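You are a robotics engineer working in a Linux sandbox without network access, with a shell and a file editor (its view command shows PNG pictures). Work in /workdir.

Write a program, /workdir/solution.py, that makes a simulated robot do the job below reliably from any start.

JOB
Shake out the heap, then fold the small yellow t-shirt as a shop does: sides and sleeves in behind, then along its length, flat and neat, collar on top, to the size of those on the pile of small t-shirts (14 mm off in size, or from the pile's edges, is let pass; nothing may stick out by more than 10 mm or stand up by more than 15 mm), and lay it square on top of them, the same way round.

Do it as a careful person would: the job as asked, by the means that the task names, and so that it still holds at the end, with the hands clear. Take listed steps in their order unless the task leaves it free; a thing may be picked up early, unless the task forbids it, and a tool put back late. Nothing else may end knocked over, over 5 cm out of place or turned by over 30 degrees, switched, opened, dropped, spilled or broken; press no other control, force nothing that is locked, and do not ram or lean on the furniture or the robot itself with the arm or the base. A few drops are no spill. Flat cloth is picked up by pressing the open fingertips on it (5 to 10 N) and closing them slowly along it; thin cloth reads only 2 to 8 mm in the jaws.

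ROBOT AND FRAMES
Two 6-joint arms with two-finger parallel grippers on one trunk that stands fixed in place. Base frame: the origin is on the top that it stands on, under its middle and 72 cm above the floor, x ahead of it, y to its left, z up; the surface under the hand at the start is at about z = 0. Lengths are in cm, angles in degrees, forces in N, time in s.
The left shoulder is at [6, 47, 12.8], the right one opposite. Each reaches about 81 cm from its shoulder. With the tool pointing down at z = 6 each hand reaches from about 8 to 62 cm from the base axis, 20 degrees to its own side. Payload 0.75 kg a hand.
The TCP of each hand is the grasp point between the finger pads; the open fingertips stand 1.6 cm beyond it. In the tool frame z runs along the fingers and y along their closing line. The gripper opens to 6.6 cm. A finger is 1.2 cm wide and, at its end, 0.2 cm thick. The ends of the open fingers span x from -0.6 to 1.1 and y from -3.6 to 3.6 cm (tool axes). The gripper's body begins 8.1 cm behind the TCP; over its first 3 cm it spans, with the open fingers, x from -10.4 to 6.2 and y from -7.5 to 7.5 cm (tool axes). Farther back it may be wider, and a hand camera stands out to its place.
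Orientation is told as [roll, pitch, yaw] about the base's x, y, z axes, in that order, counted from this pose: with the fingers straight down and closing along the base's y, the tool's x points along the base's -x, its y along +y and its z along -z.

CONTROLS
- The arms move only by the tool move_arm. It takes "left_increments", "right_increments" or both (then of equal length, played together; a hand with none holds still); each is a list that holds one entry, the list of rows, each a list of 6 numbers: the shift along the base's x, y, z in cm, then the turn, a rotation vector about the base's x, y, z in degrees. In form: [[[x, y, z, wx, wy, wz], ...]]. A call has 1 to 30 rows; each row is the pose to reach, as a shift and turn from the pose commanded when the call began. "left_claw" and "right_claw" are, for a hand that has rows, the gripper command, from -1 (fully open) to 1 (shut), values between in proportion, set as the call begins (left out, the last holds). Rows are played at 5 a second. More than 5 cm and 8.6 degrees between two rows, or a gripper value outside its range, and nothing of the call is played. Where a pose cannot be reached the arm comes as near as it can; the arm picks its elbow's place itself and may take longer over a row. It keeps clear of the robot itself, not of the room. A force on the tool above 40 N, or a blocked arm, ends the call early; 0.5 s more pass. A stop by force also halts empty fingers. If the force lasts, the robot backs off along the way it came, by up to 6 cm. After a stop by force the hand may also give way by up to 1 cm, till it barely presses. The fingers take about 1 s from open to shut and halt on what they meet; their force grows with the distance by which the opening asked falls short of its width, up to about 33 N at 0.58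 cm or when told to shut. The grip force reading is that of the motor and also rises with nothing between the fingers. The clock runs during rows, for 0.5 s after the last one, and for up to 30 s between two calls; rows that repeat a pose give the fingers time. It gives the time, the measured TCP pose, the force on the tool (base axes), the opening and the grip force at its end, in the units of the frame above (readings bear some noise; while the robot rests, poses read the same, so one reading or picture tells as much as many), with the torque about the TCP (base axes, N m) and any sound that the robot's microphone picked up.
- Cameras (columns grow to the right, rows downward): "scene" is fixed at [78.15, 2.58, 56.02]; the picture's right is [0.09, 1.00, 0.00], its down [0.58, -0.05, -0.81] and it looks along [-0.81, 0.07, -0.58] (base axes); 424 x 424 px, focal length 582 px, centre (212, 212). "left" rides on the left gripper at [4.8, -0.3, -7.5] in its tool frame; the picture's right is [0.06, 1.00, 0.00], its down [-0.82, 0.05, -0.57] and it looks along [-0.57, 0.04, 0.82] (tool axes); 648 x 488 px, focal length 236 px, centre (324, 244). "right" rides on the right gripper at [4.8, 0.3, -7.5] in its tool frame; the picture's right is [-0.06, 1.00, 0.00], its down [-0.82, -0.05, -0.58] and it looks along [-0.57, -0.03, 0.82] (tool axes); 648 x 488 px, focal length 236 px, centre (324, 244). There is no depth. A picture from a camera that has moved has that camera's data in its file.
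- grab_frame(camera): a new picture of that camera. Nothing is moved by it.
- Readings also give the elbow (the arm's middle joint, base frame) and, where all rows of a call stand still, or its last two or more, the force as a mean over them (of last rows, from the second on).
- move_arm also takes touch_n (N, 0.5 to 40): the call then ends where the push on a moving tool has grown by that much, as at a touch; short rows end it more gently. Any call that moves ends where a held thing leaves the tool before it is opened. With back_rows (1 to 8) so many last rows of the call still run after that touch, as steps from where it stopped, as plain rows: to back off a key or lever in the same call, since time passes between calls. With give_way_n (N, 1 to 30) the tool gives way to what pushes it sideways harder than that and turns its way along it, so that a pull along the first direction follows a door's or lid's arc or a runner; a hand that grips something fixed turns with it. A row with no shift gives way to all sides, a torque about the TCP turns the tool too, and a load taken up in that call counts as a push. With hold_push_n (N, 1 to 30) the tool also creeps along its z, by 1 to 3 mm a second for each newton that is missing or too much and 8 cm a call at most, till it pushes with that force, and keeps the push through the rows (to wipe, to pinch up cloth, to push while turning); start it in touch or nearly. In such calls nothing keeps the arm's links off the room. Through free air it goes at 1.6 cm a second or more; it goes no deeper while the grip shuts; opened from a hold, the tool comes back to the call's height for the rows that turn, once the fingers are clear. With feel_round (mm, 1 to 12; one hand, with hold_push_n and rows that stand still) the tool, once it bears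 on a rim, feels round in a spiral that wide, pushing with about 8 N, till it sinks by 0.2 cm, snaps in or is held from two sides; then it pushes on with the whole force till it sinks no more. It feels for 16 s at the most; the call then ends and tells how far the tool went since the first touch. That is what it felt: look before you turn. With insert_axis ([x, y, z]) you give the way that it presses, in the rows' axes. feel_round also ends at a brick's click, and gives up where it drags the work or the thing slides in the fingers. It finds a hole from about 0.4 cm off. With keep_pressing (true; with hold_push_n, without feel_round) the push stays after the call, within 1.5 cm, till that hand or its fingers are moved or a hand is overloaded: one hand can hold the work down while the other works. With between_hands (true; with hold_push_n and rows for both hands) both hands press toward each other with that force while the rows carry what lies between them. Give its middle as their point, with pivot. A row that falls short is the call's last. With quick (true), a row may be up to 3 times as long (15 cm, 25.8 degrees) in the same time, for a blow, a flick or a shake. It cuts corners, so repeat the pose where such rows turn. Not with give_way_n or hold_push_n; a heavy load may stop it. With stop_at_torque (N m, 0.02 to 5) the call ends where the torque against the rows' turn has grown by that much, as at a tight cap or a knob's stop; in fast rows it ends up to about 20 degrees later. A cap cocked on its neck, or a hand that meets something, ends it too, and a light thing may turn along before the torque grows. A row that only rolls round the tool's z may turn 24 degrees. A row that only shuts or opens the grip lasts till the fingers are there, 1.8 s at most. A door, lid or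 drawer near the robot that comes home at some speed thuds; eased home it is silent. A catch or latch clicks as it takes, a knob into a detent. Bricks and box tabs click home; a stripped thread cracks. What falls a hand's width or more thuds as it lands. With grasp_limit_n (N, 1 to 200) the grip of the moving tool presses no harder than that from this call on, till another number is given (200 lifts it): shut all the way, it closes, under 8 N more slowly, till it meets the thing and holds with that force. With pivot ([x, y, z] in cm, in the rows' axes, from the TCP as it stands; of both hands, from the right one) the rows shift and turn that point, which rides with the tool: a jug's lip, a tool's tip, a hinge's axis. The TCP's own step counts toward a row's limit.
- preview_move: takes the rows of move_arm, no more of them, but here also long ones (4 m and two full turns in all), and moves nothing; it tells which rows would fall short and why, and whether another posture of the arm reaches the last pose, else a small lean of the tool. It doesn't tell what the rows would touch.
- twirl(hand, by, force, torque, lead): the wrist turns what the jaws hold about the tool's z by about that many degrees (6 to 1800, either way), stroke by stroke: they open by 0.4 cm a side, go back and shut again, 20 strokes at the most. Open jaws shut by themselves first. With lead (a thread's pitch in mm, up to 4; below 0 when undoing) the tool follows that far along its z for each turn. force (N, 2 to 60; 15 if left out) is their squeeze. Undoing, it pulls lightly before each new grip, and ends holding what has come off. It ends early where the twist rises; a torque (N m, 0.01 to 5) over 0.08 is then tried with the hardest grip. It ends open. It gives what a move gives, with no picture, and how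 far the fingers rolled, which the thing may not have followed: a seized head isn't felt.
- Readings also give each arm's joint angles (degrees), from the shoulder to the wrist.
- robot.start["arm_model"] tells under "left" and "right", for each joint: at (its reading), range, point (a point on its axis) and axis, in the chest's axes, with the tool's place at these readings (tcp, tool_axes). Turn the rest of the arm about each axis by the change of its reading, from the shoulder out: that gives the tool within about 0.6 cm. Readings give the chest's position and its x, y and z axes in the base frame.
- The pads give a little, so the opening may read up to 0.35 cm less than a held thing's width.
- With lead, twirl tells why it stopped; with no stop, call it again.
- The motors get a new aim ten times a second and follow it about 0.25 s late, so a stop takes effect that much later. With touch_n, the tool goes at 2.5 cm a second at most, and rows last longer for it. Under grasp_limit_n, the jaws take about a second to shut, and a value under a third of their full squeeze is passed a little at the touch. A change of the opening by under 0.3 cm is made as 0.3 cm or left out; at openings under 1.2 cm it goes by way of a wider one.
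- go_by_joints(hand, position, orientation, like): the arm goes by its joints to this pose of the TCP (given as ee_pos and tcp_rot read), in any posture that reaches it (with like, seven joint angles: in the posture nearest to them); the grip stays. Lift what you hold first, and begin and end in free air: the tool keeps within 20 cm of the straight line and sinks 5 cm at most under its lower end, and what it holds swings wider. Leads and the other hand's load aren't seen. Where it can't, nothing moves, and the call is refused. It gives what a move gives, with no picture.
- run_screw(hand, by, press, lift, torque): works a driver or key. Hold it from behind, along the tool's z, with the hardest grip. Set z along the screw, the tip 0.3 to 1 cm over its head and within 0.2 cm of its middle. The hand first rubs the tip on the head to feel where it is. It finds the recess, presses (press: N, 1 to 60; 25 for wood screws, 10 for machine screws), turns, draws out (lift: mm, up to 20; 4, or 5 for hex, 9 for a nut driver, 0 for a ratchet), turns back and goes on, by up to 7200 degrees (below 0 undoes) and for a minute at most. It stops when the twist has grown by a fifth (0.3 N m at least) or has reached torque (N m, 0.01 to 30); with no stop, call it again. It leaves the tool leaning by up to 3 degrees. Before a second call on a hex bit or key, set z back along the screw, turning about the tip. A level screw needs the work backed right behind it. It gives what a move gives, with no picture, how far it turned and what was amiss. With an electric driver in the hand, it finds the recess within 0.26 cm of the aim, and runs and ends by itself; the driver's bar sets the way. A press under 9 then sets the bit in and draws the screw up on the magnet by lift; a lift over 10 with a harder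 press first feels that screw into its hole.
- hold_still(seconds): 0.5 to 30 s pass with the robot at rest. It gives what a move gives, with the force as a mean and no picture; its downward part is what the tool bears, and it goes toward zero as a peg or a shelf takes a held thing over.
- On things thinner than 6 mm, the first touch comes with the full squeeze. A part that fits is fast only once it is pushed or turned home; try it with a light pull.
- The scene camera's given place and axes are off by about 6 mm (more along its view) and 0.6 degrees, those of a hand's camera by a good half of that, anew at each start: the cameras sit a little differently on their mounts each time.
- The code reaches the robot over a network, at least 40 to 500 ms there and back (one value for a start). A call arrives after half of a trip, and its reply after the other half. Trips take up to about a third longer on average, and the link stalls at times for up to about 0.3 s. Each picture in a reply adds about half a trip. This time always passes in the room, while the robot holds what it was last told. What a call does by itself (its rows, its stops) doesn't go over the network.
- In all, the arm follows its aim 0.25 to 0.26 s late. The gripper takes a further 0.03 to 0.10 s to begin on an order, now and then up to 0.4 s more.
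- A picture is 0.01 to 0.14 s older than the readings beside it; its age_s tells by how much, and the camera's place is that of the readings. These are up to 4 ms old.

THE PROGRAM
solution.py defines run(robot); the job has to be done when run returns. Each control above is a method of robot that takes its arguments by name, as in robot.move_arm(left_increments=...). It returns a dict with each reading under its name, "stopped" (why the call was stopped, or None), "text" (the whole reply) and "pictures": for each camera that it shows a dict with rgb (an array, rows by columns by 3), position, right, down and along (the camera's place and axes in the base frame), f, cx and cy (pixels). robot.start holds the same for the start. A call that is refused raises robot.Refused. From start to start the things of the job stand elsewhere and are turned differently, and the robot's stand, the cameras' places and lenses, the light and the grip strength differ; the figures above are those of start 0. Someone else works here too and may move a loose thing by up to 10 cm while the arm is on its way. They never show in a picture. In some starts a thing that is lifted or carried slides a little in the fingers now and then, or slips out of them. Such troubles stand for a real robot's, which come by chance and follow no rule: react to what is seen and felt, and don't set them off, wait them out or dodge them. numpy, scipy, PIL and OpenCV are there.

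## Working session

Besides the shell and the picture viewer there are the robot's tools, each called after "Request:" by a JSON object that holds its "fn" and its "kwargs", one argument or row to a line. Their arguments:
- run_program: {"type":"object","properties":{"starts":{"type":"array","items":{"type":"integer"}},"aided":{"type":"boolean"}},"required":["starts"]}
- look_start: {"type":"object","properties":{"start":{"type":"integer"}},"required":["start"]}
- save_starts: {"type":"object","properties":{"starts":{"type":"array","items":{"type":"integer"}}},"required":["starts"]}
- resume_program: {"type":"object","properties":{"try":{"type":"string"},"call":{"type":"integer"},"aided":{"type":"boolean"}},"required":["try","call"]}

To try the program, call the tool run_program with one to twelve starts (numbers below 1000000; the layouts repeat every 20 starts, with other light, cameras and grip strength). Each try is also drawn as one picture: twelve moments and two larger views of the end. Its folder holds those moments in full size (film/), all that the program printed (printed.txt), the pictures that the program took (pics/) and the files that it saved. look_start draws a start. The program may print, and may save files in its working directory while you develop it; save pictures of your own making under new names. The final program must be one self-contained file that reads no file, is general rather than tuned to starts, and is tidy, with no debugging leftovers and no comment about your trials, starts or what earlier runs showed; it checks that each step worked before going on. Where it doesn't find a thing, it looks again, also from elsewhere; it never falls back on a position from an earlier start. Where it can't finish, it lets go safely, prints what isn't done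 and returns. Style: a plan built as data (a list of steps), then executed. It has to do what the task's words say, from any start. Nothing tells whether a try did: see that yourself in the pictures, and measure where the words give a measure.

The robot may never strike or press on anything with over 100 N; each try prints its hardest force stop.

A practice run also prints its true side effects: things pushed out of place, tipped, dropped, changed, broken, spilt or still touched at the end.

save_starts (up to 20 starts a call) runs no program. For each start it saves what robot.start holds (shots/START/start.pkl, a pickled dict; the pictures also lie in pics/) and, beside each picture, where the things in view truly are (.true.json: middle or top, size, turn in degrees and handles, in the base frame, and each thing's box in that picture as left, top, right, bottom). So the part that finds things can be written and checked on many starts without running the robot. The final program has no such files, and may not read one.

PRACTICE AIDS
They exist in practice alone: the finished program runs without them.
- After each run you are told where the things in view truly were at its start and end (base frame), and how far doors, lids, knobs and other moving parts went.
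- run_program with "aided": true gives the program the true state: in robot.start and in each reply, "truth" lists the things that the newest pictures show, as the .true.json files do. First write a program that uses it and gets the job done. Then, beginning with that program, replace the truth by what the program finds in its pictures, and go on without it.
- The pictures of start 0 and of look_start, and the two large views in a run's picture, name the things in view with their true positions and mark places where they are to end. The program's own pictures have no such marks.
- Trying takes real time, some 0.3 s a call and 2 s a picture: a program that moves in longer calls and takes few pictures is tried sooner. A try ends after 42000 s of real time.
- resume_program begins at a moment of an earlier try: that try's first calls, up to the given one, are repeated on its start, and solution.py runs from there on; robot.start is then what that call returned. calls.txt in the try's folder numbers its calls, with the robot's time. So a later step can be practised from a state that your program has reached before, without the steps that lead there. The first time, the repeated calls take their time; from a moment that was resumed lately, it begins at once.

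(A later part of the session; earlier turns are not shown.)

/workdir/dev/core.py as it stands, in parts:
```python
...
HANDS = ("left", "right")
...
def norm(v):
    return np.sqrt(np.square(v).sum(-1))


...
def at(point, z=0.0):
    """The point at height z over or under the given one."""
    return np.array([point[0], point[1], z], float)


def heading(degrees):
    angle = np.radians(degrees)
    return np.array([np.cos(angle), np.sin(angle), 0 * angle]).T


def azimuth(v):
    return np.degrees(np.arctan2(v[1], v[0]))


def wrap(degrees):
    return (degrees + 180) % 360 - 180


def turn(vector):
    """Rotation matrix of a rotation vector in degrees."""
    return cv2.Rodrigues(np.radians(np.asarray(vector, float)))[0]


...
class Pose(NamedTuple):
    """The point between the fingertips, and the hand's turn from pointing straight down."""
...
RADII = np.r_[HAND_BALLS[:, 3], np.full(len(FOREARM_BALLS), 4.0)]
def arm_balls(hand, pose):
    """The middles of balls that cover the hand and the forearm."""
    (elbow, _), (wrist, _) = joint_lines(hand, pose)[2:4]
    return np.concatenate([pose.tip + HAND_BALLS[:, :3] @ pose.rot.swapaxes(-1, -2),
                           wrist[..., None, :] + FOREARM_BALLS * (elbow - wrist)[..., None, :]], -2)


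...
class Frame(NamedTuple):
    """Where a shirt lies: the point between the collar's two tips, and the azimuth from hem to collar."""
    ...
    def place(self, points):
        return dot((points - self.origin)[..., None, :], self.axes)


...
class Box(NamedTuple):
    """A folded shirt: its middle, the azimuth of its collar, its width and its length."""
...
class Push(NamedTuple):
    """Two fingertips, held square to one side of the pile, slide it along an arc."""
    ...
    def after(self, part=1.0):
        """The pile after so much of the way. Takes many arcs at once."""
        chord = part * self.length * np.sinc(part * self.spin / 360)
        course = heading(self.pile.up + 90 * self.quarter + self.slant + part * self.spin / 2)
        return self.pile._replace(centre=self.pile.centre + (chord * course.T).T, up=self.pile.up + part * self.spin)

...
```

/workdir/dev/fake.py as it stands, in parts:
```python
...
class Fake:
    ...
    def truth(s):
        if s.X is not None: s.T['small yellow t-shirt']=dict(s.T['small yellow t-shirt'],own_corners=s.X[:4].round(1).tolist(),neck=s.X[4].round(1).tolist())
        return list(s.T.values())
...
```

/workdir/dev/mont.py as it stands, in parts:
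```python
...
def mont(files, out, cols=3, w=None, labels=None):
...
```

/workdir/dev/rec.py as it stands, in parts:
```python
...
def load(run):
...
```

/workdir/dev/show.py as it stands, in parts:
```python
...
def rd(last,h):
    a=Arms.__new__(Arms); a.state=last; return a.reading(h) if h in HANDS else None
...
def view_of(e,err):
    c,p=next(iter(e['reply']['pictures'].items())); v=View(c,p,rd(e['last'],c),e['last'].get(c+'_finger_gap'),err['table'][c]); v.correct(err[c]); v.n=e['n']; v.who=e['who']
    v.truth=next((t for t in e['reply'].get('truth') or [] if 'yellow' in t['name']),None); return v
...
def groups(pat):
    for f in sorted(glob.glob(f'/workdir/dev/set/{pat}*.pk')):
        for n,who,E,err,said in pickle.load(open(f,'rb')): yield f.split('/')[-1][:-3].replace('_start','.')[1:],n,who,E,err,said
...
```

View /workdir/view/a.jpg

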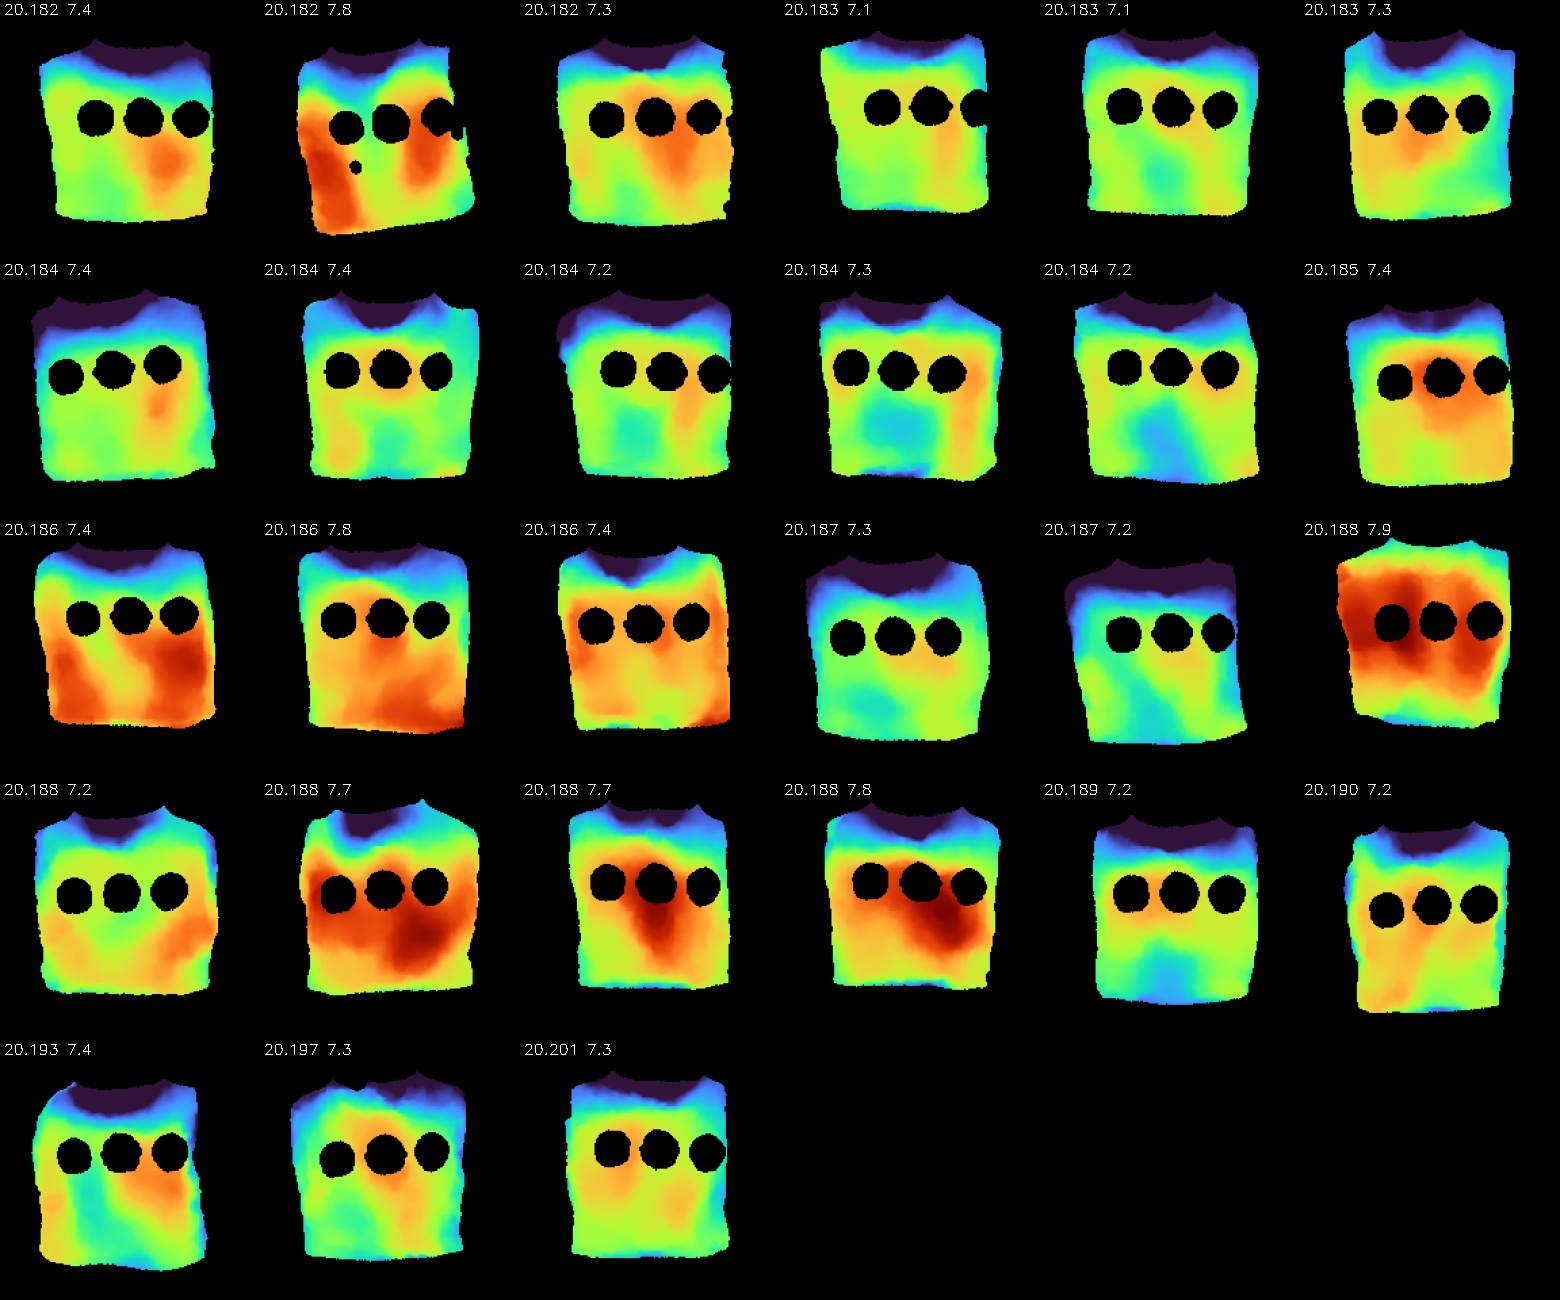

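```bash
cd /workdir && cat > dev/t69.py <<'EOF'
import re,glob,sys,ast,numpy as np
for f in sorted(sum([glob.glob(f'/workdir/runs/{p}*/trace.txt') for p in sys.argv[2:]],[])):
    name=f.split('/')[-2].replace('_start','.'); calls=[]
    for l in open(f):
        l=l.strip()
        if l.startswith('#'):
            t=l.split('t=')[1].split()[0]
            calls.append(dict(who=l.split()[1],n=l.split()[0],t=float(t) if t!='None' else None,push='hold_push' in l))
        if l.startswith('left ') or l.startswith('right '):
            v=list(map(float,re.findall(r'-?[\d.]+',l))); calls[-1][l.split()[0]]=v[1:]
    for a,b in zip(calls,calls[1:]):
        if b['push'] and sys.argv[1] in b['who']:
            print(name,b['n'],'%.1fs'%(b['t']-a['t']),*['| %s (%.0f,%.0f) yaw %.0f z %.2f>%.2f F %.0f>%.0f gap %.2f %.0f'%(h[0],*a[h][:2],a[h][5],a[h][2],b[h][2],a[h][8],b[h][8],*b[h][9:11]) for h in('left','right') if h in b])
EOF
python3 dev/t69.py fold_side 020_start188 020_start186 020_start184 020_start190; python3 dev/t69.py fold_onto 020; grep -h '>> cal' runs/020_start18[468]/trace.txt
```

```text
020.184 #62 2.5s | l (43,2) yaw -6 z 1.96>1.94 F 7>12 gap 0.31 34 | r (14,-5) yaw 55 z 2.04>2.05 F 11>13 gap 0.22 33
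020.184 #74 6.4s | l (40,12) yaw 9 z 1.82>1.74 F 7>11 gap 0.36 12 | r (13,5) yaw 147 z 2.15>2.11 F 9>11 gap 0.39 9
020.184 #217 3.3s | l (43,0) yaw -8 z 1.99>1.95 F 7>13 gap 0.39 33 | r (14,-4) yaw 53 z 2.07>2.04 F 10>11 gap 0.22 33
020.184 #229 6.3s | l (40,13) yaw 10 z 1.78>1.76 F 10>11 gap 0.36 12 | r (12,5) yaw 148 z 2.13>2.14 F 10>12 gap 0.42 5
020.184 #425 6.3s | l (44,4) yaw 10 z 2.00>1.99 F 9>12 gap 0.39 7 | r (15,-4) yaw 57 z 2.08>2.10 F 14>11 gap 0.28 32
020.184 #437 6.3s | l (40,13) yaw 9 z 1.78>1.77 F 10>12 gap 0.36 13 | r (12,5) yaw 147 z 2.14>2.10 F 8>11 gap 0.50 4
020.184 #577 1.8s | l (42,3) yaw 12 z 1.77>1.76 F 7>9 gap 0.28 33 | r (13,-5) yaw 58 z 2.06>2.04 F 12>11 gap 0.17 33
020.184 #589 6.2s | l (41,12) yaw 9 z 1.82>1.78 F 6>11 gap 0.39 11 | r (13,4) yaw 146 z 2.11>2.09 F 9>12 gap 0.48 3
020.184 #754 2.2s | l (41,-0) yaw 2 z 1.96>1.97 F 8>9 gap 0.31 33 | r (12,-2) yaw 48 z 2.09>2.07 F 10>13 gap 0.25 33
020.184 #766 6.2s | l (41,13) yaw 10 z 1.80>1.78 F 12>12 gap 0.36 33 | r (13,5) yaw 147 z 2.15>2.13 F 8>12 gap 0.34 11
020.186 #62 6.1s | l (43,3) yaw 12 z 2.02>1.93 F 4>11 gap 0.26 33 | r (14,-4) yaw 59 z 1.91>1.67 F 4>11 gap 0.20 8
020.186 #74 6.0s | l (40,13) yaw 11 z 1.90>1.86 F 8>12 gap 0.40 12 | r (13,5) yaw 148 z 2.02>1.64 F 4>12 gap 0.00 26
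020.186 #83 1.9s | l (40,13) yaw 13 z 1.91>1.87 F 9>13 gap 0.33 33 | r (13,5) yaw 150 z 1.87>1.68 F 5>12 gap 0.26 33
020.186 #332 6.1s | l (43,4) yaw 14 z 1.90>1.90 F 10>11 gap 0.36 8 | r (15,-4) yaw 61 z 2.02>1.69 F 5>11 gap 0.17 33
020.186 #344 6.1s | l (40,13) yaw 10 z 1.93>1.87 F 6>11 gap 0.40 9 | r (14,6) yaw 147 z 1.74>1.65 F 4>11 gap 0.40 7
020.186 #495 6.1s | l (43,3) yaw 13 z 1.90>1.91 F 10>10 gap 0.40 10 | r (15,-4) yaw 60 z 1.87>1.67 F 4>11 gap 0.33 5
020.186 #507 6.0s | l (41,12) yaw 11 z 2.00>1.87 F 4>11 gap 0.40 10 | r (14,4) yaw 148 z 2.18>1.71 F 3>12 gap 0.26 34
020.188 #50 6.1s | l (44,1) yaw 9 z 1.87>1.84 F 7>11 gap 0.35 13 | r (14,-4) yaw 56 z 1.76>1.30 F 4>12 gap 0.00 26
020.188 #59 6.1s | l (15,-4) yaw -126 z 2.10>2.11 F 14>13 gap 0.38 4 | r (44,-0) yaw 11 z 1.83>1.77 F 5>12 gap 0.35 9
020.188 #71 2.3s | l (41,13) yaw 10 z 2.02>1.98 F 7>10 gap 0.29 33 | r (13,7) yaw 146 z 1.68>1.19 F 4>13 gap 0.17 33
020.188 #338 6.1s | l (45,3) yaw -3 z 1.98>1.96 F 12>13 gap 0.38 7 | r (16,-4) yaw 59 z 1.70>1.33 F 3>11 gap 0.20 10
020.188 #350 6.2s | l (40,14) yaw 14 z 1.99>1.98 F 10>11 gap 0.38 10 | r (12,5) yaw 150 z 1.85>1.13 F 4>12 gap 0.00 26
020.188 #359 6.1s | l (40,14) yaw 14 z 2.01>1.96 F 7>12 gap 0.38 10 | r (12,5) yaw 150 z 1.75>1.17 F 4>11 gap 0.00 25
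020.188 #368 2.1s | l (40,14) yaw 16 z 2.01>2.00 F 9>12 gap 0.32 33 | r (12,4) yaw 152 z 1.57>1.15 F 4>12 gap 0.32 33
020.188 #494 6.1s | l (43,3) yaw 16 z 1.97>1.93 F 12>10 gap 0.38 7 | r (15,-5) yaw 62 z 1.75>1.36 F 4>12 gap 0.00 3
020.188 #503 2.1s | l (43,3) yaw 16 z 2.01>1.95 F 7>12 gap 0.32 33 | r (15,-5) yaw 62 z 1.67>1.33 F 4>13 gap 0.17 33
020.188 #515 2.5s | l (40,13) yaw 13 z 2.07>2.04 F 8>11 gap 0.41 33 | r (13,6) yaw 148 z 1.68>1.13 F 2>10 gap 0.23 33
020.188 #710 6.1s | l (43,4) yaw 14 z 1.94>1.96 F 11>11 gap 0.35 10 | r (14,-4) yaw 61 z 1.74>1.32 F 4>12 gap 0.00 26
020.188 #719 6.0s | l (44,4) yaw 15 z 1.98>1.93 F 8>11 gap 0.35 11 | r (15,-4) yaw 62 z 1.78>1.34 F 4>12 gap 0.00 26
020.188 #728 6.1s | l (44,3) yaw 16 z 1.97>1.96 F 9>11 gap 0.35 10 | r (16,-5) yaw 63 z 1.49>1.32 F 5>10 gap 0.29 5
020.188 #740 6.1s | l (41,13) yaw 12 z 2.00>1.97 F 10>12 gap 0.41 10 | r (13,6) yaw 148 z 1.51>1.15 F 4>12 gap 0.32 13
020.188 #970 6.1s | l (43,3) yaw 12 z 1.98>1.95 F 10>11 gap 0.35 13 | r (14,-4) yaw 59 z 1.65>1.31 F 5>10 gap 0.14 34
020.188 #982 6.1s | l (41,13) yaw 12 z 2.02>1.98 F 6>10 gap 0.29 33 | r (13,6) yaw 148 z 1.47>1.15 F 4>11 gap 0.38 7
020.190 #50 6.1s | l (45,2) yaw 12 z 2.09>2.02 F 4>11 gap 0.41 7 | r (15,-3) yaw 55 z 2.07>2.08 F 17>12 gap 0.23 32
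020.190 #62 6.1s | l (40,13) yaw 13 z 1.96>1.96 F 8>11 gap 0.38 10 | r (11,6) yaw 148 z 2.13>2.06 F 4>10 gap 0.41 8
020.182 #84 6.3s | l (27,9) yaw -75 z 2.42>2.36 F 10>12 gap 0.72 10 | r (30,-2) yaw -76 z 2.29>2.12 F 6>10 gap 0.69 20
020.182 #236 6.3s | l (28,10) yaw -76 z 2.38>2.36 F 9>12 gap 0.75 26 | r (30,-2) yaw -78 z 2.04>1.97 F 4>12 gap 0.63 6
020.182 #400 6.2s | l (27,9) yaw -74 z 2.40>2.37 F 8>13 gap 0.78 8 | r (30,-2) yaw -76 z 2.13>1.96 F 5>10 gap 0.66 6
020.183 #96 6.1s | l (27,9) yaw -75 z 2.08>2.07 F 11>11 gap 0.78 8 | r (30,-2) yaw -76 z 1.90>1.82 F 6>12 gap 0.68 15
020.183 #264 6.1s | l (26,10) yaw -76 z 2.08>2.08 F 13>10 gap 0.78 10 | r (30,-3) yaw -76 z 1.92>1.77 F 5>12 gap 0.68 13
020.183 #402 6.1s | l (26,10) yaw -75 z 2.11>2.09 F 10>10 gap 0.71 13 | r (29,-2) yaw -76 z 1.91>1.82 F 5>12 gap 0.68 25
020.184 #103 6.3s | l (27,9) yaw -80 z 2.01>1.96 F 8>12 gap 0.67 28 | r (30,-4) yaw -79 z 2.27>2.17 F 4>12 gap 0.62 6
020.184 #251 6.2s | l (26,9) yaw -78 z 1.95>1.92 F 10>13 gap 0.73 16 | r (30,-3) yaw -76 z 2.35>2.29 F 4>11 gap 0.73 6
020.184 #459 6.2s | l (26,9) yaw -80 z 1.97>1.92 F 11>12 gap 0.70 10 | r (30,-2) yaw -77 z 2.29>2.30 F 9>11 gap 0.76 7
020.184 #611 6.3s | l (26,8) yaw -80 z 1.92>1.91 F 11>12 gap 0.78 6 | r (30,-4) yaw -77 z 2.25>2.21 F 6>12 gap 0.48 33
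020.184 #788 6.2s | l (26,10) yaw -77 z 2.01>1.96 F 9>11 gap 0.73 13 | r (30,-2) yaw -74 z 2.29>2.28 F 9>11 gap 0.67 20
020.185 #91 6.2s | l (27,9) yaw -77 z 2.11>2.14 F 16>12 gap 0.73 17 | r (30,-2) yaw -80 z 2.67>2.59 F 6>11 gap 0.73 14
020.186 #112 3.1s | l (26,9) yaw -74 z 2.36>2.33 F 10>12 gap 0.63 27 | r (30,-2) yaw -70 z 1.67>1.40 F 2>9 gap 0.43 33
020.186 #366 6.1s | l (27,9) yaw -78 z 2.33>2.30 F 9>11 gap 0.73 11 | r (30,-2) yaw -75 z 1.74>1.38 F 2>11 gap 0.63 6
020.186 #529 6.1s | l (27,8) yaw -76 z 2.32>2.25 F 11>12 gap 0.76 7 | r (30,-3) yaw -72 z 1.68>1.52 F 4>11 gap 0.73 13
020.187 #112 2.6s | l (27,9) yaw -83 z 2.23>2.17 F 8>11 gap 0.76 24 | r (30,-2) yaw -74 z 1.55>1.42 F 4>12 gap 0.59 20
020.187 #272 2.6s | l (26,8) yaw -81 z 2.25>2.19 F 8>12 gap 0.63 26 | r (29,-2) yaw -73 z 1.62>1.54 F 5>12 gap 0.67 24
020.188 #93 6.1s | l (28,10) yaw -77 z 2.28>2.16 F 7>11 gap 0.46 6 | r (30,-3) yaw -77 z 1.54>1.15 F 3>11 gap 0.49 6
020.188 #390 6.1s | l (26,10) yaw -72 z 2.24>2.23 F 11>12 gap 0.70 20 | r (29,-3) yaw -72 z 1.40>1.27 F 3>11 gap 0.61 4
020.188 #537 6.1s | l (27,10) yaw -74 z 2.20>2.17 F 12>12 gap 0.64 9 | r (30,-3) yaw -74 z 1.33>1.14 F 2>11 gap 0.61 4
020.188 #762 6.1s | l (27,10) yaw -74 z 2.27>2.22 F 10>11 gap 0.70 13 | r (30,-2) yaw -74 z 1.53>1.17 F 3>11 gap 0.43 33
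020.188 #1004 6.1s | l (27,10) yaw -74 z 2.29>2.22 F 10>11 gap 0.72 8 | r (30,-3) yaw -74 z 1.30>1.15 F 4>10 gap 0.58 5
020.189 #84 6.1s | l (26,9) yaw -76 z 1.86>1.83 F 11>10 gap 0.67 24 | r (29,-2) yaw -79 z 2.19>2.17 F 8>12 gap 0.67 14
020.190 #84 6.1s | l (27,9) yaw -73 z 2.36>2.34 F 12>10 gap 0.75 8 | r (30,-1) yaw -76 z 2.41>2.34 F 5>11 gap 0.78 7
020.193 #96 6.3s | l (25,9) yaw -76 z 2.12>2.04 F 8>11 gap 0.81 10 | r (29,-2) yaw -67 z 1.97>1.92 F 8>11 gap 0.63 23
020.197 #84 3.0s | l (27,9) yaw -78 z 2.14>2.12 F 9>10 gap 0.68 26 | r (29,-2) yaw -74 z 1.73>1.61 F 4>12 gap 0.40 33
020.201 #84 6.1s | l (28,9) yaw -79 z 2.33>2.31 F 10>12 gap 0.80 9 | r (31,-2) yaw -79 z 1.81>1.79 F 5>11 gap 0.40 33
  >> cal {'left': 1147, 'right': 1033} {'left': [0.758, 0.059, -0.342, -2.452, -0.769, -0.863, 0.086, -0.092, 0.115, 0.124, 0.215, 0.127], 'right': [1.09, 0.27, -0.352, -3.059, -1.685, 1.933, -0.044, -0.192, 0.157, -0.389, -0.086, -0.025], 'scene': [-0.408, 0.247, 0.084, 0.366, -0.018, -0.247]}
  >> cal {'left': 688, 'right': 648} {'left': [1.366, 0.088, 0.032, -2.118, 0.607, 0.237, -0.029, -0.293, -0.084, -0.376, 0.043, 0.036], 'right': [-0.361, 0.069, 0.379, 2.451, -1.936, -1.403, -0.085, -0.216, 0.095, 0.005, -0.136, -0.099], 'scene': [0.224, -0.208, 0.185, 0.453, -0.201, -0.901]}
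  >> cal {'left': 901, 'right': 924} {'left': [-0.976, 0.17, -0.289, 3.044, -1.352, -1.56, -0.059, 0.135, 0.106, -0.143, 0.004, 0.0], 'right': [-0.86, -0.395, 0.524, 2.281, -1.717, -0.054, 0.156, 0.336, -0.016, -0.14, -0.171, -0.146], 'scene': [-0.351, 0.278, -0.071, 0.287, -0.187, 0.168]}
```

```bash
cd /workdir && cat > dev/t70.py <<'EOF'
import re,glob,sys,ast,numpy as np
from core import *
np.set_printoptions(precision=1,suppress=True,linewidth=200); rows=[]
for f in sorted(sum([glob.glob(f'/workdir/runs/{p}*/trace.txt') for p in sys.argv[1:]],[])):
    name=f.split('/')[-2].replace('_start','.'); pile=push=None; zc=[]; zs=[]; who=''
    for l in open(f):
        l=l.strip().replace('np.float64','')
        if l.startswith('#'): who=l
        if l.startswith('right ') :
            v=list(map(float,re.findall(r'-?[\d.]+',l)))[1:]
            if 'hold_push' in who and 'fold_side' in who: zc.append(v[2])
            if 'slide_pile/go' in who: zs.append(v[2])
        if l.startswith('>> push'):
            arc=ast.literal_eval(l[l.index('arc')+4:]); push=(l.split()[2],pile,truth,arc); zs=[]
        if l.startswith('>> pile'):
            c=np.array(l[l.index('[')+1:l.index(']')].split(),float); r=l[l.index(']')+1:].split(None,1); pile=Box(at(c),float(r[0]),16.3,17.8); truth=ast.literal_eval(r[1])
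            if push:
                h,p0,t0,arc=push; push=None; P=Push(p0,*arc); a=P.after(); course=azimuth(a.centre-p0.centre)
                d=at(truth[0][0])-at(t0[0][0])-(a.centre-p0.centre); sl=Frame(at(truth[0][0]),truth[0][1]).place(at(truth[1][0]))-Frame(at(t0[0][0]),t0[0][1]).place(at(t0[1][0]))
                row=[*arc,d@heading(course),d@heading(course+90),wrap(truth[0][1]-t0[0][1])-arc[2]]
                print(name,h[0],np.array(row),'slide',sl,truth[0][1]-truth[1][1]-t0[0][1]+t0[1][1],'z %.1f'%(zs[1]-np.mean(zc) if len(zs)>1 else 9))
                if h=='right': rows.append(row)
R=np.array(rows); np.set_printoptions(precision=3)
for q in range(4):
    r=R[R[:,0]==q]; A=np.c_[r[:,1],r[:,2],r[:,3]*r[:,1]/57.3,np.ones(len(r))]
    if len(r)>6:
        x=np.linalg.lstsq(A,r[:,4:],rcond=None)[0]; print(q,len(r),'mean',r[:,4:].mean(0),'sd',r[:,4:].std(0),'\n',x.T,(r[:,4:]-A@x).std(0))
EOF
cd dev; python3 t70.py 020 | sed 's/  */ /g'
```

```text
020.182 r [ 1. 23.8 5. -8. -0.2 0.3 0. ] slide [ 0.2 -0. ] -1 z 0.9
020.182 r [ 3. 15. -10. 0. -1. 0.5 -4. ] slide [0.2 0.1] -1 z 0.7
020.182 r [ 1. 13.8 15. 0. -0. -0.9 -1. ] slide [-0.1 0. ] 0 z 1.1
020.182 r [ 3. 15. -25. 0. -0.6 0.3 -3. ] slide [0.2 0. ] 0 z 1.0
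020.182 r [ 1. 15. 30. 0. 0.4 -1.1 0. ] slide [-0. -0.1] 1 z 0.6
020.182 r [ 3. 15. -35. 0. -1. -1.1 -4. ] slide [-0. -0.] -1 z 0.8
020.182 r [ 3. 10. 30. 8. -0.4 -0.3 -3. ] slide [-0. 0.1] 0 z 1.0
020.183 r [ 1. 13.8 30. -8. -0.2 0.6 0. ] slide [0. 0.] -1 z 0.9
020.183 r [ 3. 13.8 -10. 0. -0.6 0.7 -1. ] slide [ 0.4 -0.2] -2 z 1.3
020.183 r [ 1. 13.8 10. 0. -0. -0.8 0. ] slide [-0.4 0.1] 1 z 1.1
020.183 r [ 3. 15. -15. 0. -0.7 0.2 -3. ] slide [ 0.3 -0. ] -1 z 1.4
020.183 r [ 1. 13.8 15. 0. -0. -0.7 -1. ] slide [-0.2 0. ] 0 z 1.1
020.183 r [ 3. 15. -25. -8. -0.8 0.2 -1. ] slide [0.3 0.1] 1 z 1.6
020.184 r [ 1. 28.8 5. 0. -0.4 -0.6 0. ] slide [ 0.2 -0. ] -1 z 0.8
020.184 r [ 0. 6.2 5. 0. -0.4 0.6 3. ] slide [-0.1 0.2] 1 z 0.6
020.184 r [ 3. 15. -10. 0. -0.6 0.3 -3. ] slide [ 0.1 -0. ] 0 z 0.7
020.184 r [ 1. 13.8 15. 0. 0.1 -1.1 -1. ] slide [ 0. -0.1] -1 z 0.7
020.184 r [ 3. 15. -25. 0. -0.2 0.6 -3. ] slide [0.1 0. ] 0 z 1.1
020.184 r [ 1. 16.2 30. 0. -0.2 -1.1 -1. ] slide [-0.1 0.1] 0 z 0.9
020.184 r [ 3. 16.2 -35. 0. -0.3 0.7 -1. ] slide [ 0.2 -0.1] 0 z 1.0
020.184 r [ 1. 15. 30. 8. 0.2 -2.8 -1. ] slide [-0.3 -0. ] 0 z 1.0
020.184 r [ 3. 16.2 -40. 0. -0.1 0.2 -3. ] slide [0.6 0.1] -1 z 1.5
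020.184 r [ 1. 17.5 50. 0. -0. -0.1 -2. ] slide [-0.5 -0.1] 0 z 0.7
020.184 r [ 3. 13.8 -50. 0. 0.1 -0.9 0. ] slide [0.1 0.3] -1 z 1.1
020.184 r [ 3. 18.8 45. 0. 0.1 -0.5 -3. ] slide [0.2 0. ] 1 z 1.1
020.185 r [ 1. 10. -5. 0. -0.1 -0.3 1. ] slide [-0.1 0. ] 0 z 1.6
020.185 r [ 0. 5. -5. 0. -0.1 0.4 4. ] slide [0. 0.2] 0 z 0.3
020.185 r [ 3. 10. 0. 0. -0.8 -0. -2. ] slide [ 0.4 -0.1] 0 z 0.5
020.185 r [ 2. 5. 5. 8. 1.1 -0.2 -3. ] slide [-0. -0.] 0 z 0.7
020.186 r [ 1. 12.5 -10. 0. -0.3 -0.3 1. ] slide [-0. 0.] -1 z 1.3
020.186 r [0. 6.2 0. 0. 0.2 0.4 4. ] slide [0.1 0.4] 0 z 1.3
020.186 r [ 3. 15. -40. 0. -0.8 -0.5 1. ] slide [0.7 0.2] -1 z 2.0
020.186 r [ 1. 15. 30. 0. -0. -0.4 -1. ] slide [-0.6 -0. ] 0 z 1.1
020.186 r [ 3. 16.2 -25. 0. -0.3 -0.2 -2. ] slide [ 0.8 -0. ] -1 z 2.2
020.186 r [ 1. 15. 30. 0. -0.6 -0.2 -2. ] slide [-0.5 0. ] 0 z 0.7
020.186 r [ 3. 11.2 10. 0. -0.6 -0.7 -3. ] slide [ 0.2 -0. ] 0 z 2.1
020.186 r [ 2. 6.2 5. 0. 0.3 -0.2 0. ] slide [ 0.3 -0.8] 1 z 1.8
020.187 r [ 1. 21.2 -20. 0. -0.1 -1.6 2. ] slide [0.1 0. ] 0 z 0.1
020.187 r [ 0. 6.2 20. 0. -0.2 0.6 1. ] slide [-0. 0.3] 0 z 1.2
020.187 r [ 3. 15. -20. 0. -0.3 -0.1 -1. ] slide [ 0.6 -0.1] -3 z 1.6
020.187 r [ 1. 15. 15. 0. -0. -0.9 0. ] slide [-0.5 -0.1] 1 z -0.0
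020.187 r [ 3. 12.5 -45. 0. 0. -0.9 -4. ] slide [ 0.7 -0.1] -4 z 1.4
020.187 r [ 3. 12.5 50. 0. 1.4 -1.9 -6. ] slide [ 0.1 -0.1] 1 z 2.1
020.187 r [ 1. 18.8 10. 0. -0.8 -0.2 -2. ] slide [-0.2 0.2] 0 z 0.1
020.187 r [ 3. 16.2 0. 0. -0.5 -0.7 -7. ] slide [-0. -0.1] -1 z 1.6
020.187 r [ 1. 11.2 10. 0. -0.1 -0.4 -4. ] slide [-0.7 0.2] 2 z 0.2
020.187 r [ 3. 11.2 0. 0. -0.6 -0.8 -9. ] slide [ 0.5 -0.1] -3 z 1.2
020.188 r [ 1. 23.8 -5. -8. -0.1 -0.1 0. ] slide [0.2 0.3] -2 z 1.1
020.188 r [ 3. 15. 5. 0. -0.8 0.4 -4. ] slide [ 0.4 -0.1] -1 z 2.1
020.188 r [ 1. 13.8 10. 0. -0.2 -0.5 -1. ] slide [-0.3 0. ] 1 z 1.1
020.188 r [ 3. 15. -15. 0. -0.6 -0.3 -3. ] slide [0.4 0. ] 0 z 2.2
020.188 r [ 1. 15. 20. 0. -0.3 -0.6 -1. ] slide [-0.5 -0.1] 0 z 1.2
020.188 r [ 3. 15. -20. 0. -0.5 -0.6 -3. ] slide [ 0.4 -0. ] 0 z 2.1
020.188 r [ 1. 15. 25. 0. 0. -0.9 -2. ] slide [-0.2 0.1] -1 z 1.1
020.188 r [ 3. 15. -25. 0. -0.6 -0.2 -3. ] slide [0.2 0. ] 0 z 2.0
020.188 r [ 1. 15. 30. 0. -0.1 -0.5 -1. ] slide [-0.1 -0. ] 1 z 1.0
020.188 r [ 3. 12.5 -45. 0. -0.7 -1.3 4. ] slide [0.2 0.1] 0 z 1.9
020.188 r [ 3. 13.8 35. 0. -0. -0.3 -3. ] slide [0. 0.1] 0 z 2.3
020.189 r [ 1. 11.2 50. -8. 0.3 -0.1 -1. ] slide [0.1 0. ] 0 z 0.9
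020.189 l [ 3. 3.8 5. 0. -0.2 0. -7. ] slide [ 0.2 -0. ] 0 z 9.0
020.189 r [ 3. 10. -40. 0. -0.4 -1.2 4. ] slide [-0. 0.1] 0 z 1.0
020.190 r [ 1. 16.2 -15. -8. -0.3 0.2 1. ] slide [ 0.1 -0.1] -1 z 1.3
020.190 r [ 3. 16.2 15. -8. -0.8 0.9 -2. ] slide [0.5 0. ] -1 z 1.0
020.193 r [ 1. 26.2 30. 0. 0.4 -1.8 1. ] slide [0. 0.] 0 z 0.4
020.193 r [ 3. 27.5 -30. -8. -0.9 0.6 1. ] slide [ 0.6 -0.2] 0 z 1.4
020.197 r [ 1. 11.2 50. 8. 0.8 -1.7 -2. ] slide [0.1 0. ] 0 z 0.7
020.197 l [ 3. 3.8 10. 0. -0.7 -0.3 -6. ] slide [ 3.1 -0.3] 4 z 9.0
020.197 r [ 3. 10. -40. 0. -0.3 -0.6 2. ] slide [8.9 4.3] -38 z 1.3
020.201 r [ 1. 25. 35. -8. -0.9 1.2 1. ] slide [ 0. -0.1] 1 z 0.6
020.201 r [ 3. 23.8 -25. -8. -1. 0.1 -1. ] slide [ 0.5 -0.2] -1 z 1.5
1 29 mean [-0.1 -0.598 -0.586] sd [0.333 0.766 1.246] 
 [[-0.013 0.005 0.081 0.058]
 [-0.042 0.002 -0.548 -0.183]
 [ 0.07 -0.027 -0.159 -1.305]] [0.281 0.431 1.001]
3 33 mean [-0.457 -0.227 -2.212] sd [0.452 0.653 2.649] 
 [[ 0.001 0.005 0.122 -0.365]
 [ 0.072 -0. -0.039 -1.302]
 [-0.207 -0.05 -0.969 -0.146]] [0.409 0.589 2.178]
```

```bash
cd /workdir/dev && cat > t71.py <<'EOF'
from show import *
ims=[];labs=[]
for name,n,who,E,err,said in groups('020_start187'):
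    if 360<n<475:
        for e in E:
            if len(ims)<12: v=view_of(e,err); ims.append(np.ascontiguousarray(v.rgb[...,::-1])); labs.append(f'#{v.n}')
mont(ims,'/workdir/view/a.jpg',4,420,labs)
EOF
python3 t71.py
```

```text
(no output)
```

View /workdir/view/a.jpg

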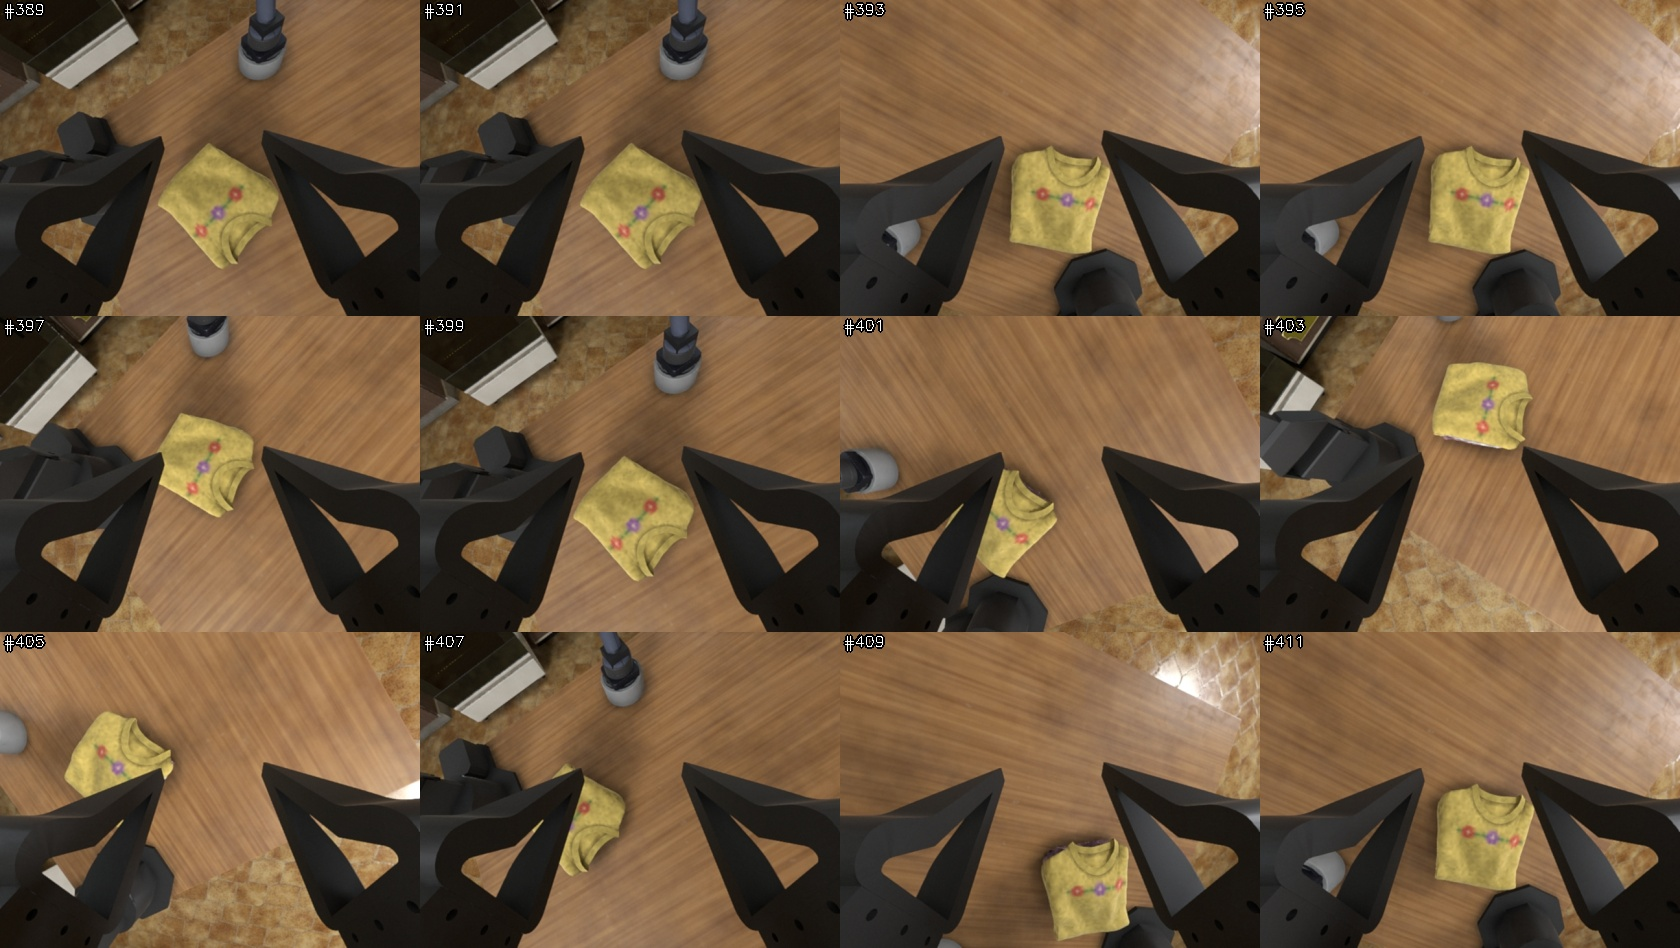

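```bash
cd /workdir/dev && cat > t72.py <<'EOF'
from show import *
import glob,pickle
TOP=np.linspace((56.5,25.7,35),(72,31.4,35),9); LOW=np.concatenate([np.linspace((66.1,12,z),(76.5,24.4,z),6) for z in (6,11,16,21,26)])
for run in sorted(glob.glob('/workdir/runs/'+sys.argv[1]+'*')):
    out=[]; prev=None
    with open(run+'/log.pk','rb') as f:
        while True:
            try: e=pickle.load(f)
            except EOFError: break
            if e['what']=='start': prev=e['reply']
            if e['what']=='move_arm':
                for h in HANDS:
                    if h+'_increments' in e['args']:
                        p=rd(prev,h); rows=np.r_[np.zeros((1,6)),e['args'][h+'_increments'][0]]; rows=np.r_[rows,(rows[1:]+rows[:-1])/2]
                        rot=np.array([turn(r[3:])@p.rot for r in rows]); B=arm_balls(h,Pose(p.tcp+rows[:,:3]-1.6*rot[:,:,2],rot))
                        d=[(norm(B[:,:,None]-O)-RADII[:,None]).min() for O in (TOP,LOW)]
                        if min(d)<5: out.append((e['n'],e['who'].split('/')[-3:-1],h[0],np.round(d,1).tolist()))
                prev=e['reply']
    print(run[-12:],out)
EOF
python3 t72.py 020 & python3 t72.py 019 > /tmp/b.txt; wait; cat /tmp/b.txt; grep -h 'towel arm turns' /workdir/runs/*/*.txt 2>/dev/null | head -3; ls /workdir/runs/020_start188 | head -20
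```

```text
calls.txt
film
film.png
log.pk
pics
printed.txt
solution.py
trace.txtTraceback (most recent call last):
  File "/workdir/dev/t72.py", line 15, in <module>
    rot=np.array([turn(r[3:])@p.rot for r in rows]); B=arm_balls(h,Pose(p.tcp+rows[:,:3]-1.6*rot[:,:,2],rot))
                                                       ~~~~~~~~~^^^^^^^^^^^^^^^^^^^^^^^^^^^^^^^^^^^^^^^^^^^^^
  File "/workdir/dev/core.py", line 132, in arm_balls
    return np.concatenate([pose.tip + HAND_BALLS[:, :3] @ pose.rot.swapaxes(-1, -2),
                           ~~~~~~~~~^~~~~~~~~~~~~~~~~~~~~~~~~~~~~~~~~~~~~~~~~~~~~~~
ValueError: operands could not be broadcast together with shapes (13,3) (13,9,3) 
Traceback (most recent call last):
  File "/workdir/dev/t72.py", line 15, in <module>
    rot=np.array([turn(r[3:])@p.rot for r in rows]); B=arm_balls(h,Pose(p.tcp+rows[:,:3]-1.6*rot[:,:,2],rot))
                                                       ~~~~~~~~~^^^^^^^^^^^^^^^^^^^^^^^^^^^^^^^^^^^^^^^^^^^^^
  File "/workdir/dev/core.py", line 132, in arm_balls
    return np.concatenate([pose.tip + HAND_BALLS[:, :3] @ pose.rot.swapaxes(-1, -2),
                           ~~~~~~~~~^~~~~~~~~~~~~~~~~~~~~~~~~~~~~~~~~~~~~~~~~~~~~~~
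ValueError: operands could not be broadcast together with shapes (11,3) (11,9,3) 
```

```bash
cd /workdir/dev && sed -i 's/B=arm_balls(h,Pose(p.tcp+rows\[:,:3\]-1.6\*rot\[:,:,2\],rot))/B=np.array([arm_balls(h,Pose(p.tcp+r[:3]-1.6*m[:,2],m)) for r,m in zip(rows,rot)])/' t72.py && export OMP_NUM_THREADS=1; python3 t72.py 020 > /tmp/a.txt & python3 /workdir/dev/t72.py 019 > /tmp/b.txt; wait; cat /tmp/a.txt /tmp/b.txt | cut -c1-600
```

```text
020_start182 []
020_start183 []
020_start184 []
020_start185 []
020_start186 []
020_start187 []
020_start188 [(654, ['take', 'take'], 'l', [5.0, 5.4]), (660, ['shake_by_ends', 'carry'], 'l', [2.6, 5.7]), (661, [], 'l', [3.8, 5.7]), (662, ['put_down'], 'l', [4.6, 6.0]), (663, ['shake_out', 'survey'], 'l', [4.8, 5.8])]
020_start189 []
020_start190 []
020_start193 []
020_start197 []
020_start201 []
019_start162 []
019_start163 []
019_start164 []
019_start165 []
019_start166 []
019_start167 []
019_start168 []
019_start169 []
019_start174 []
019_start177 []
019_start180 []
019_start181 []
```

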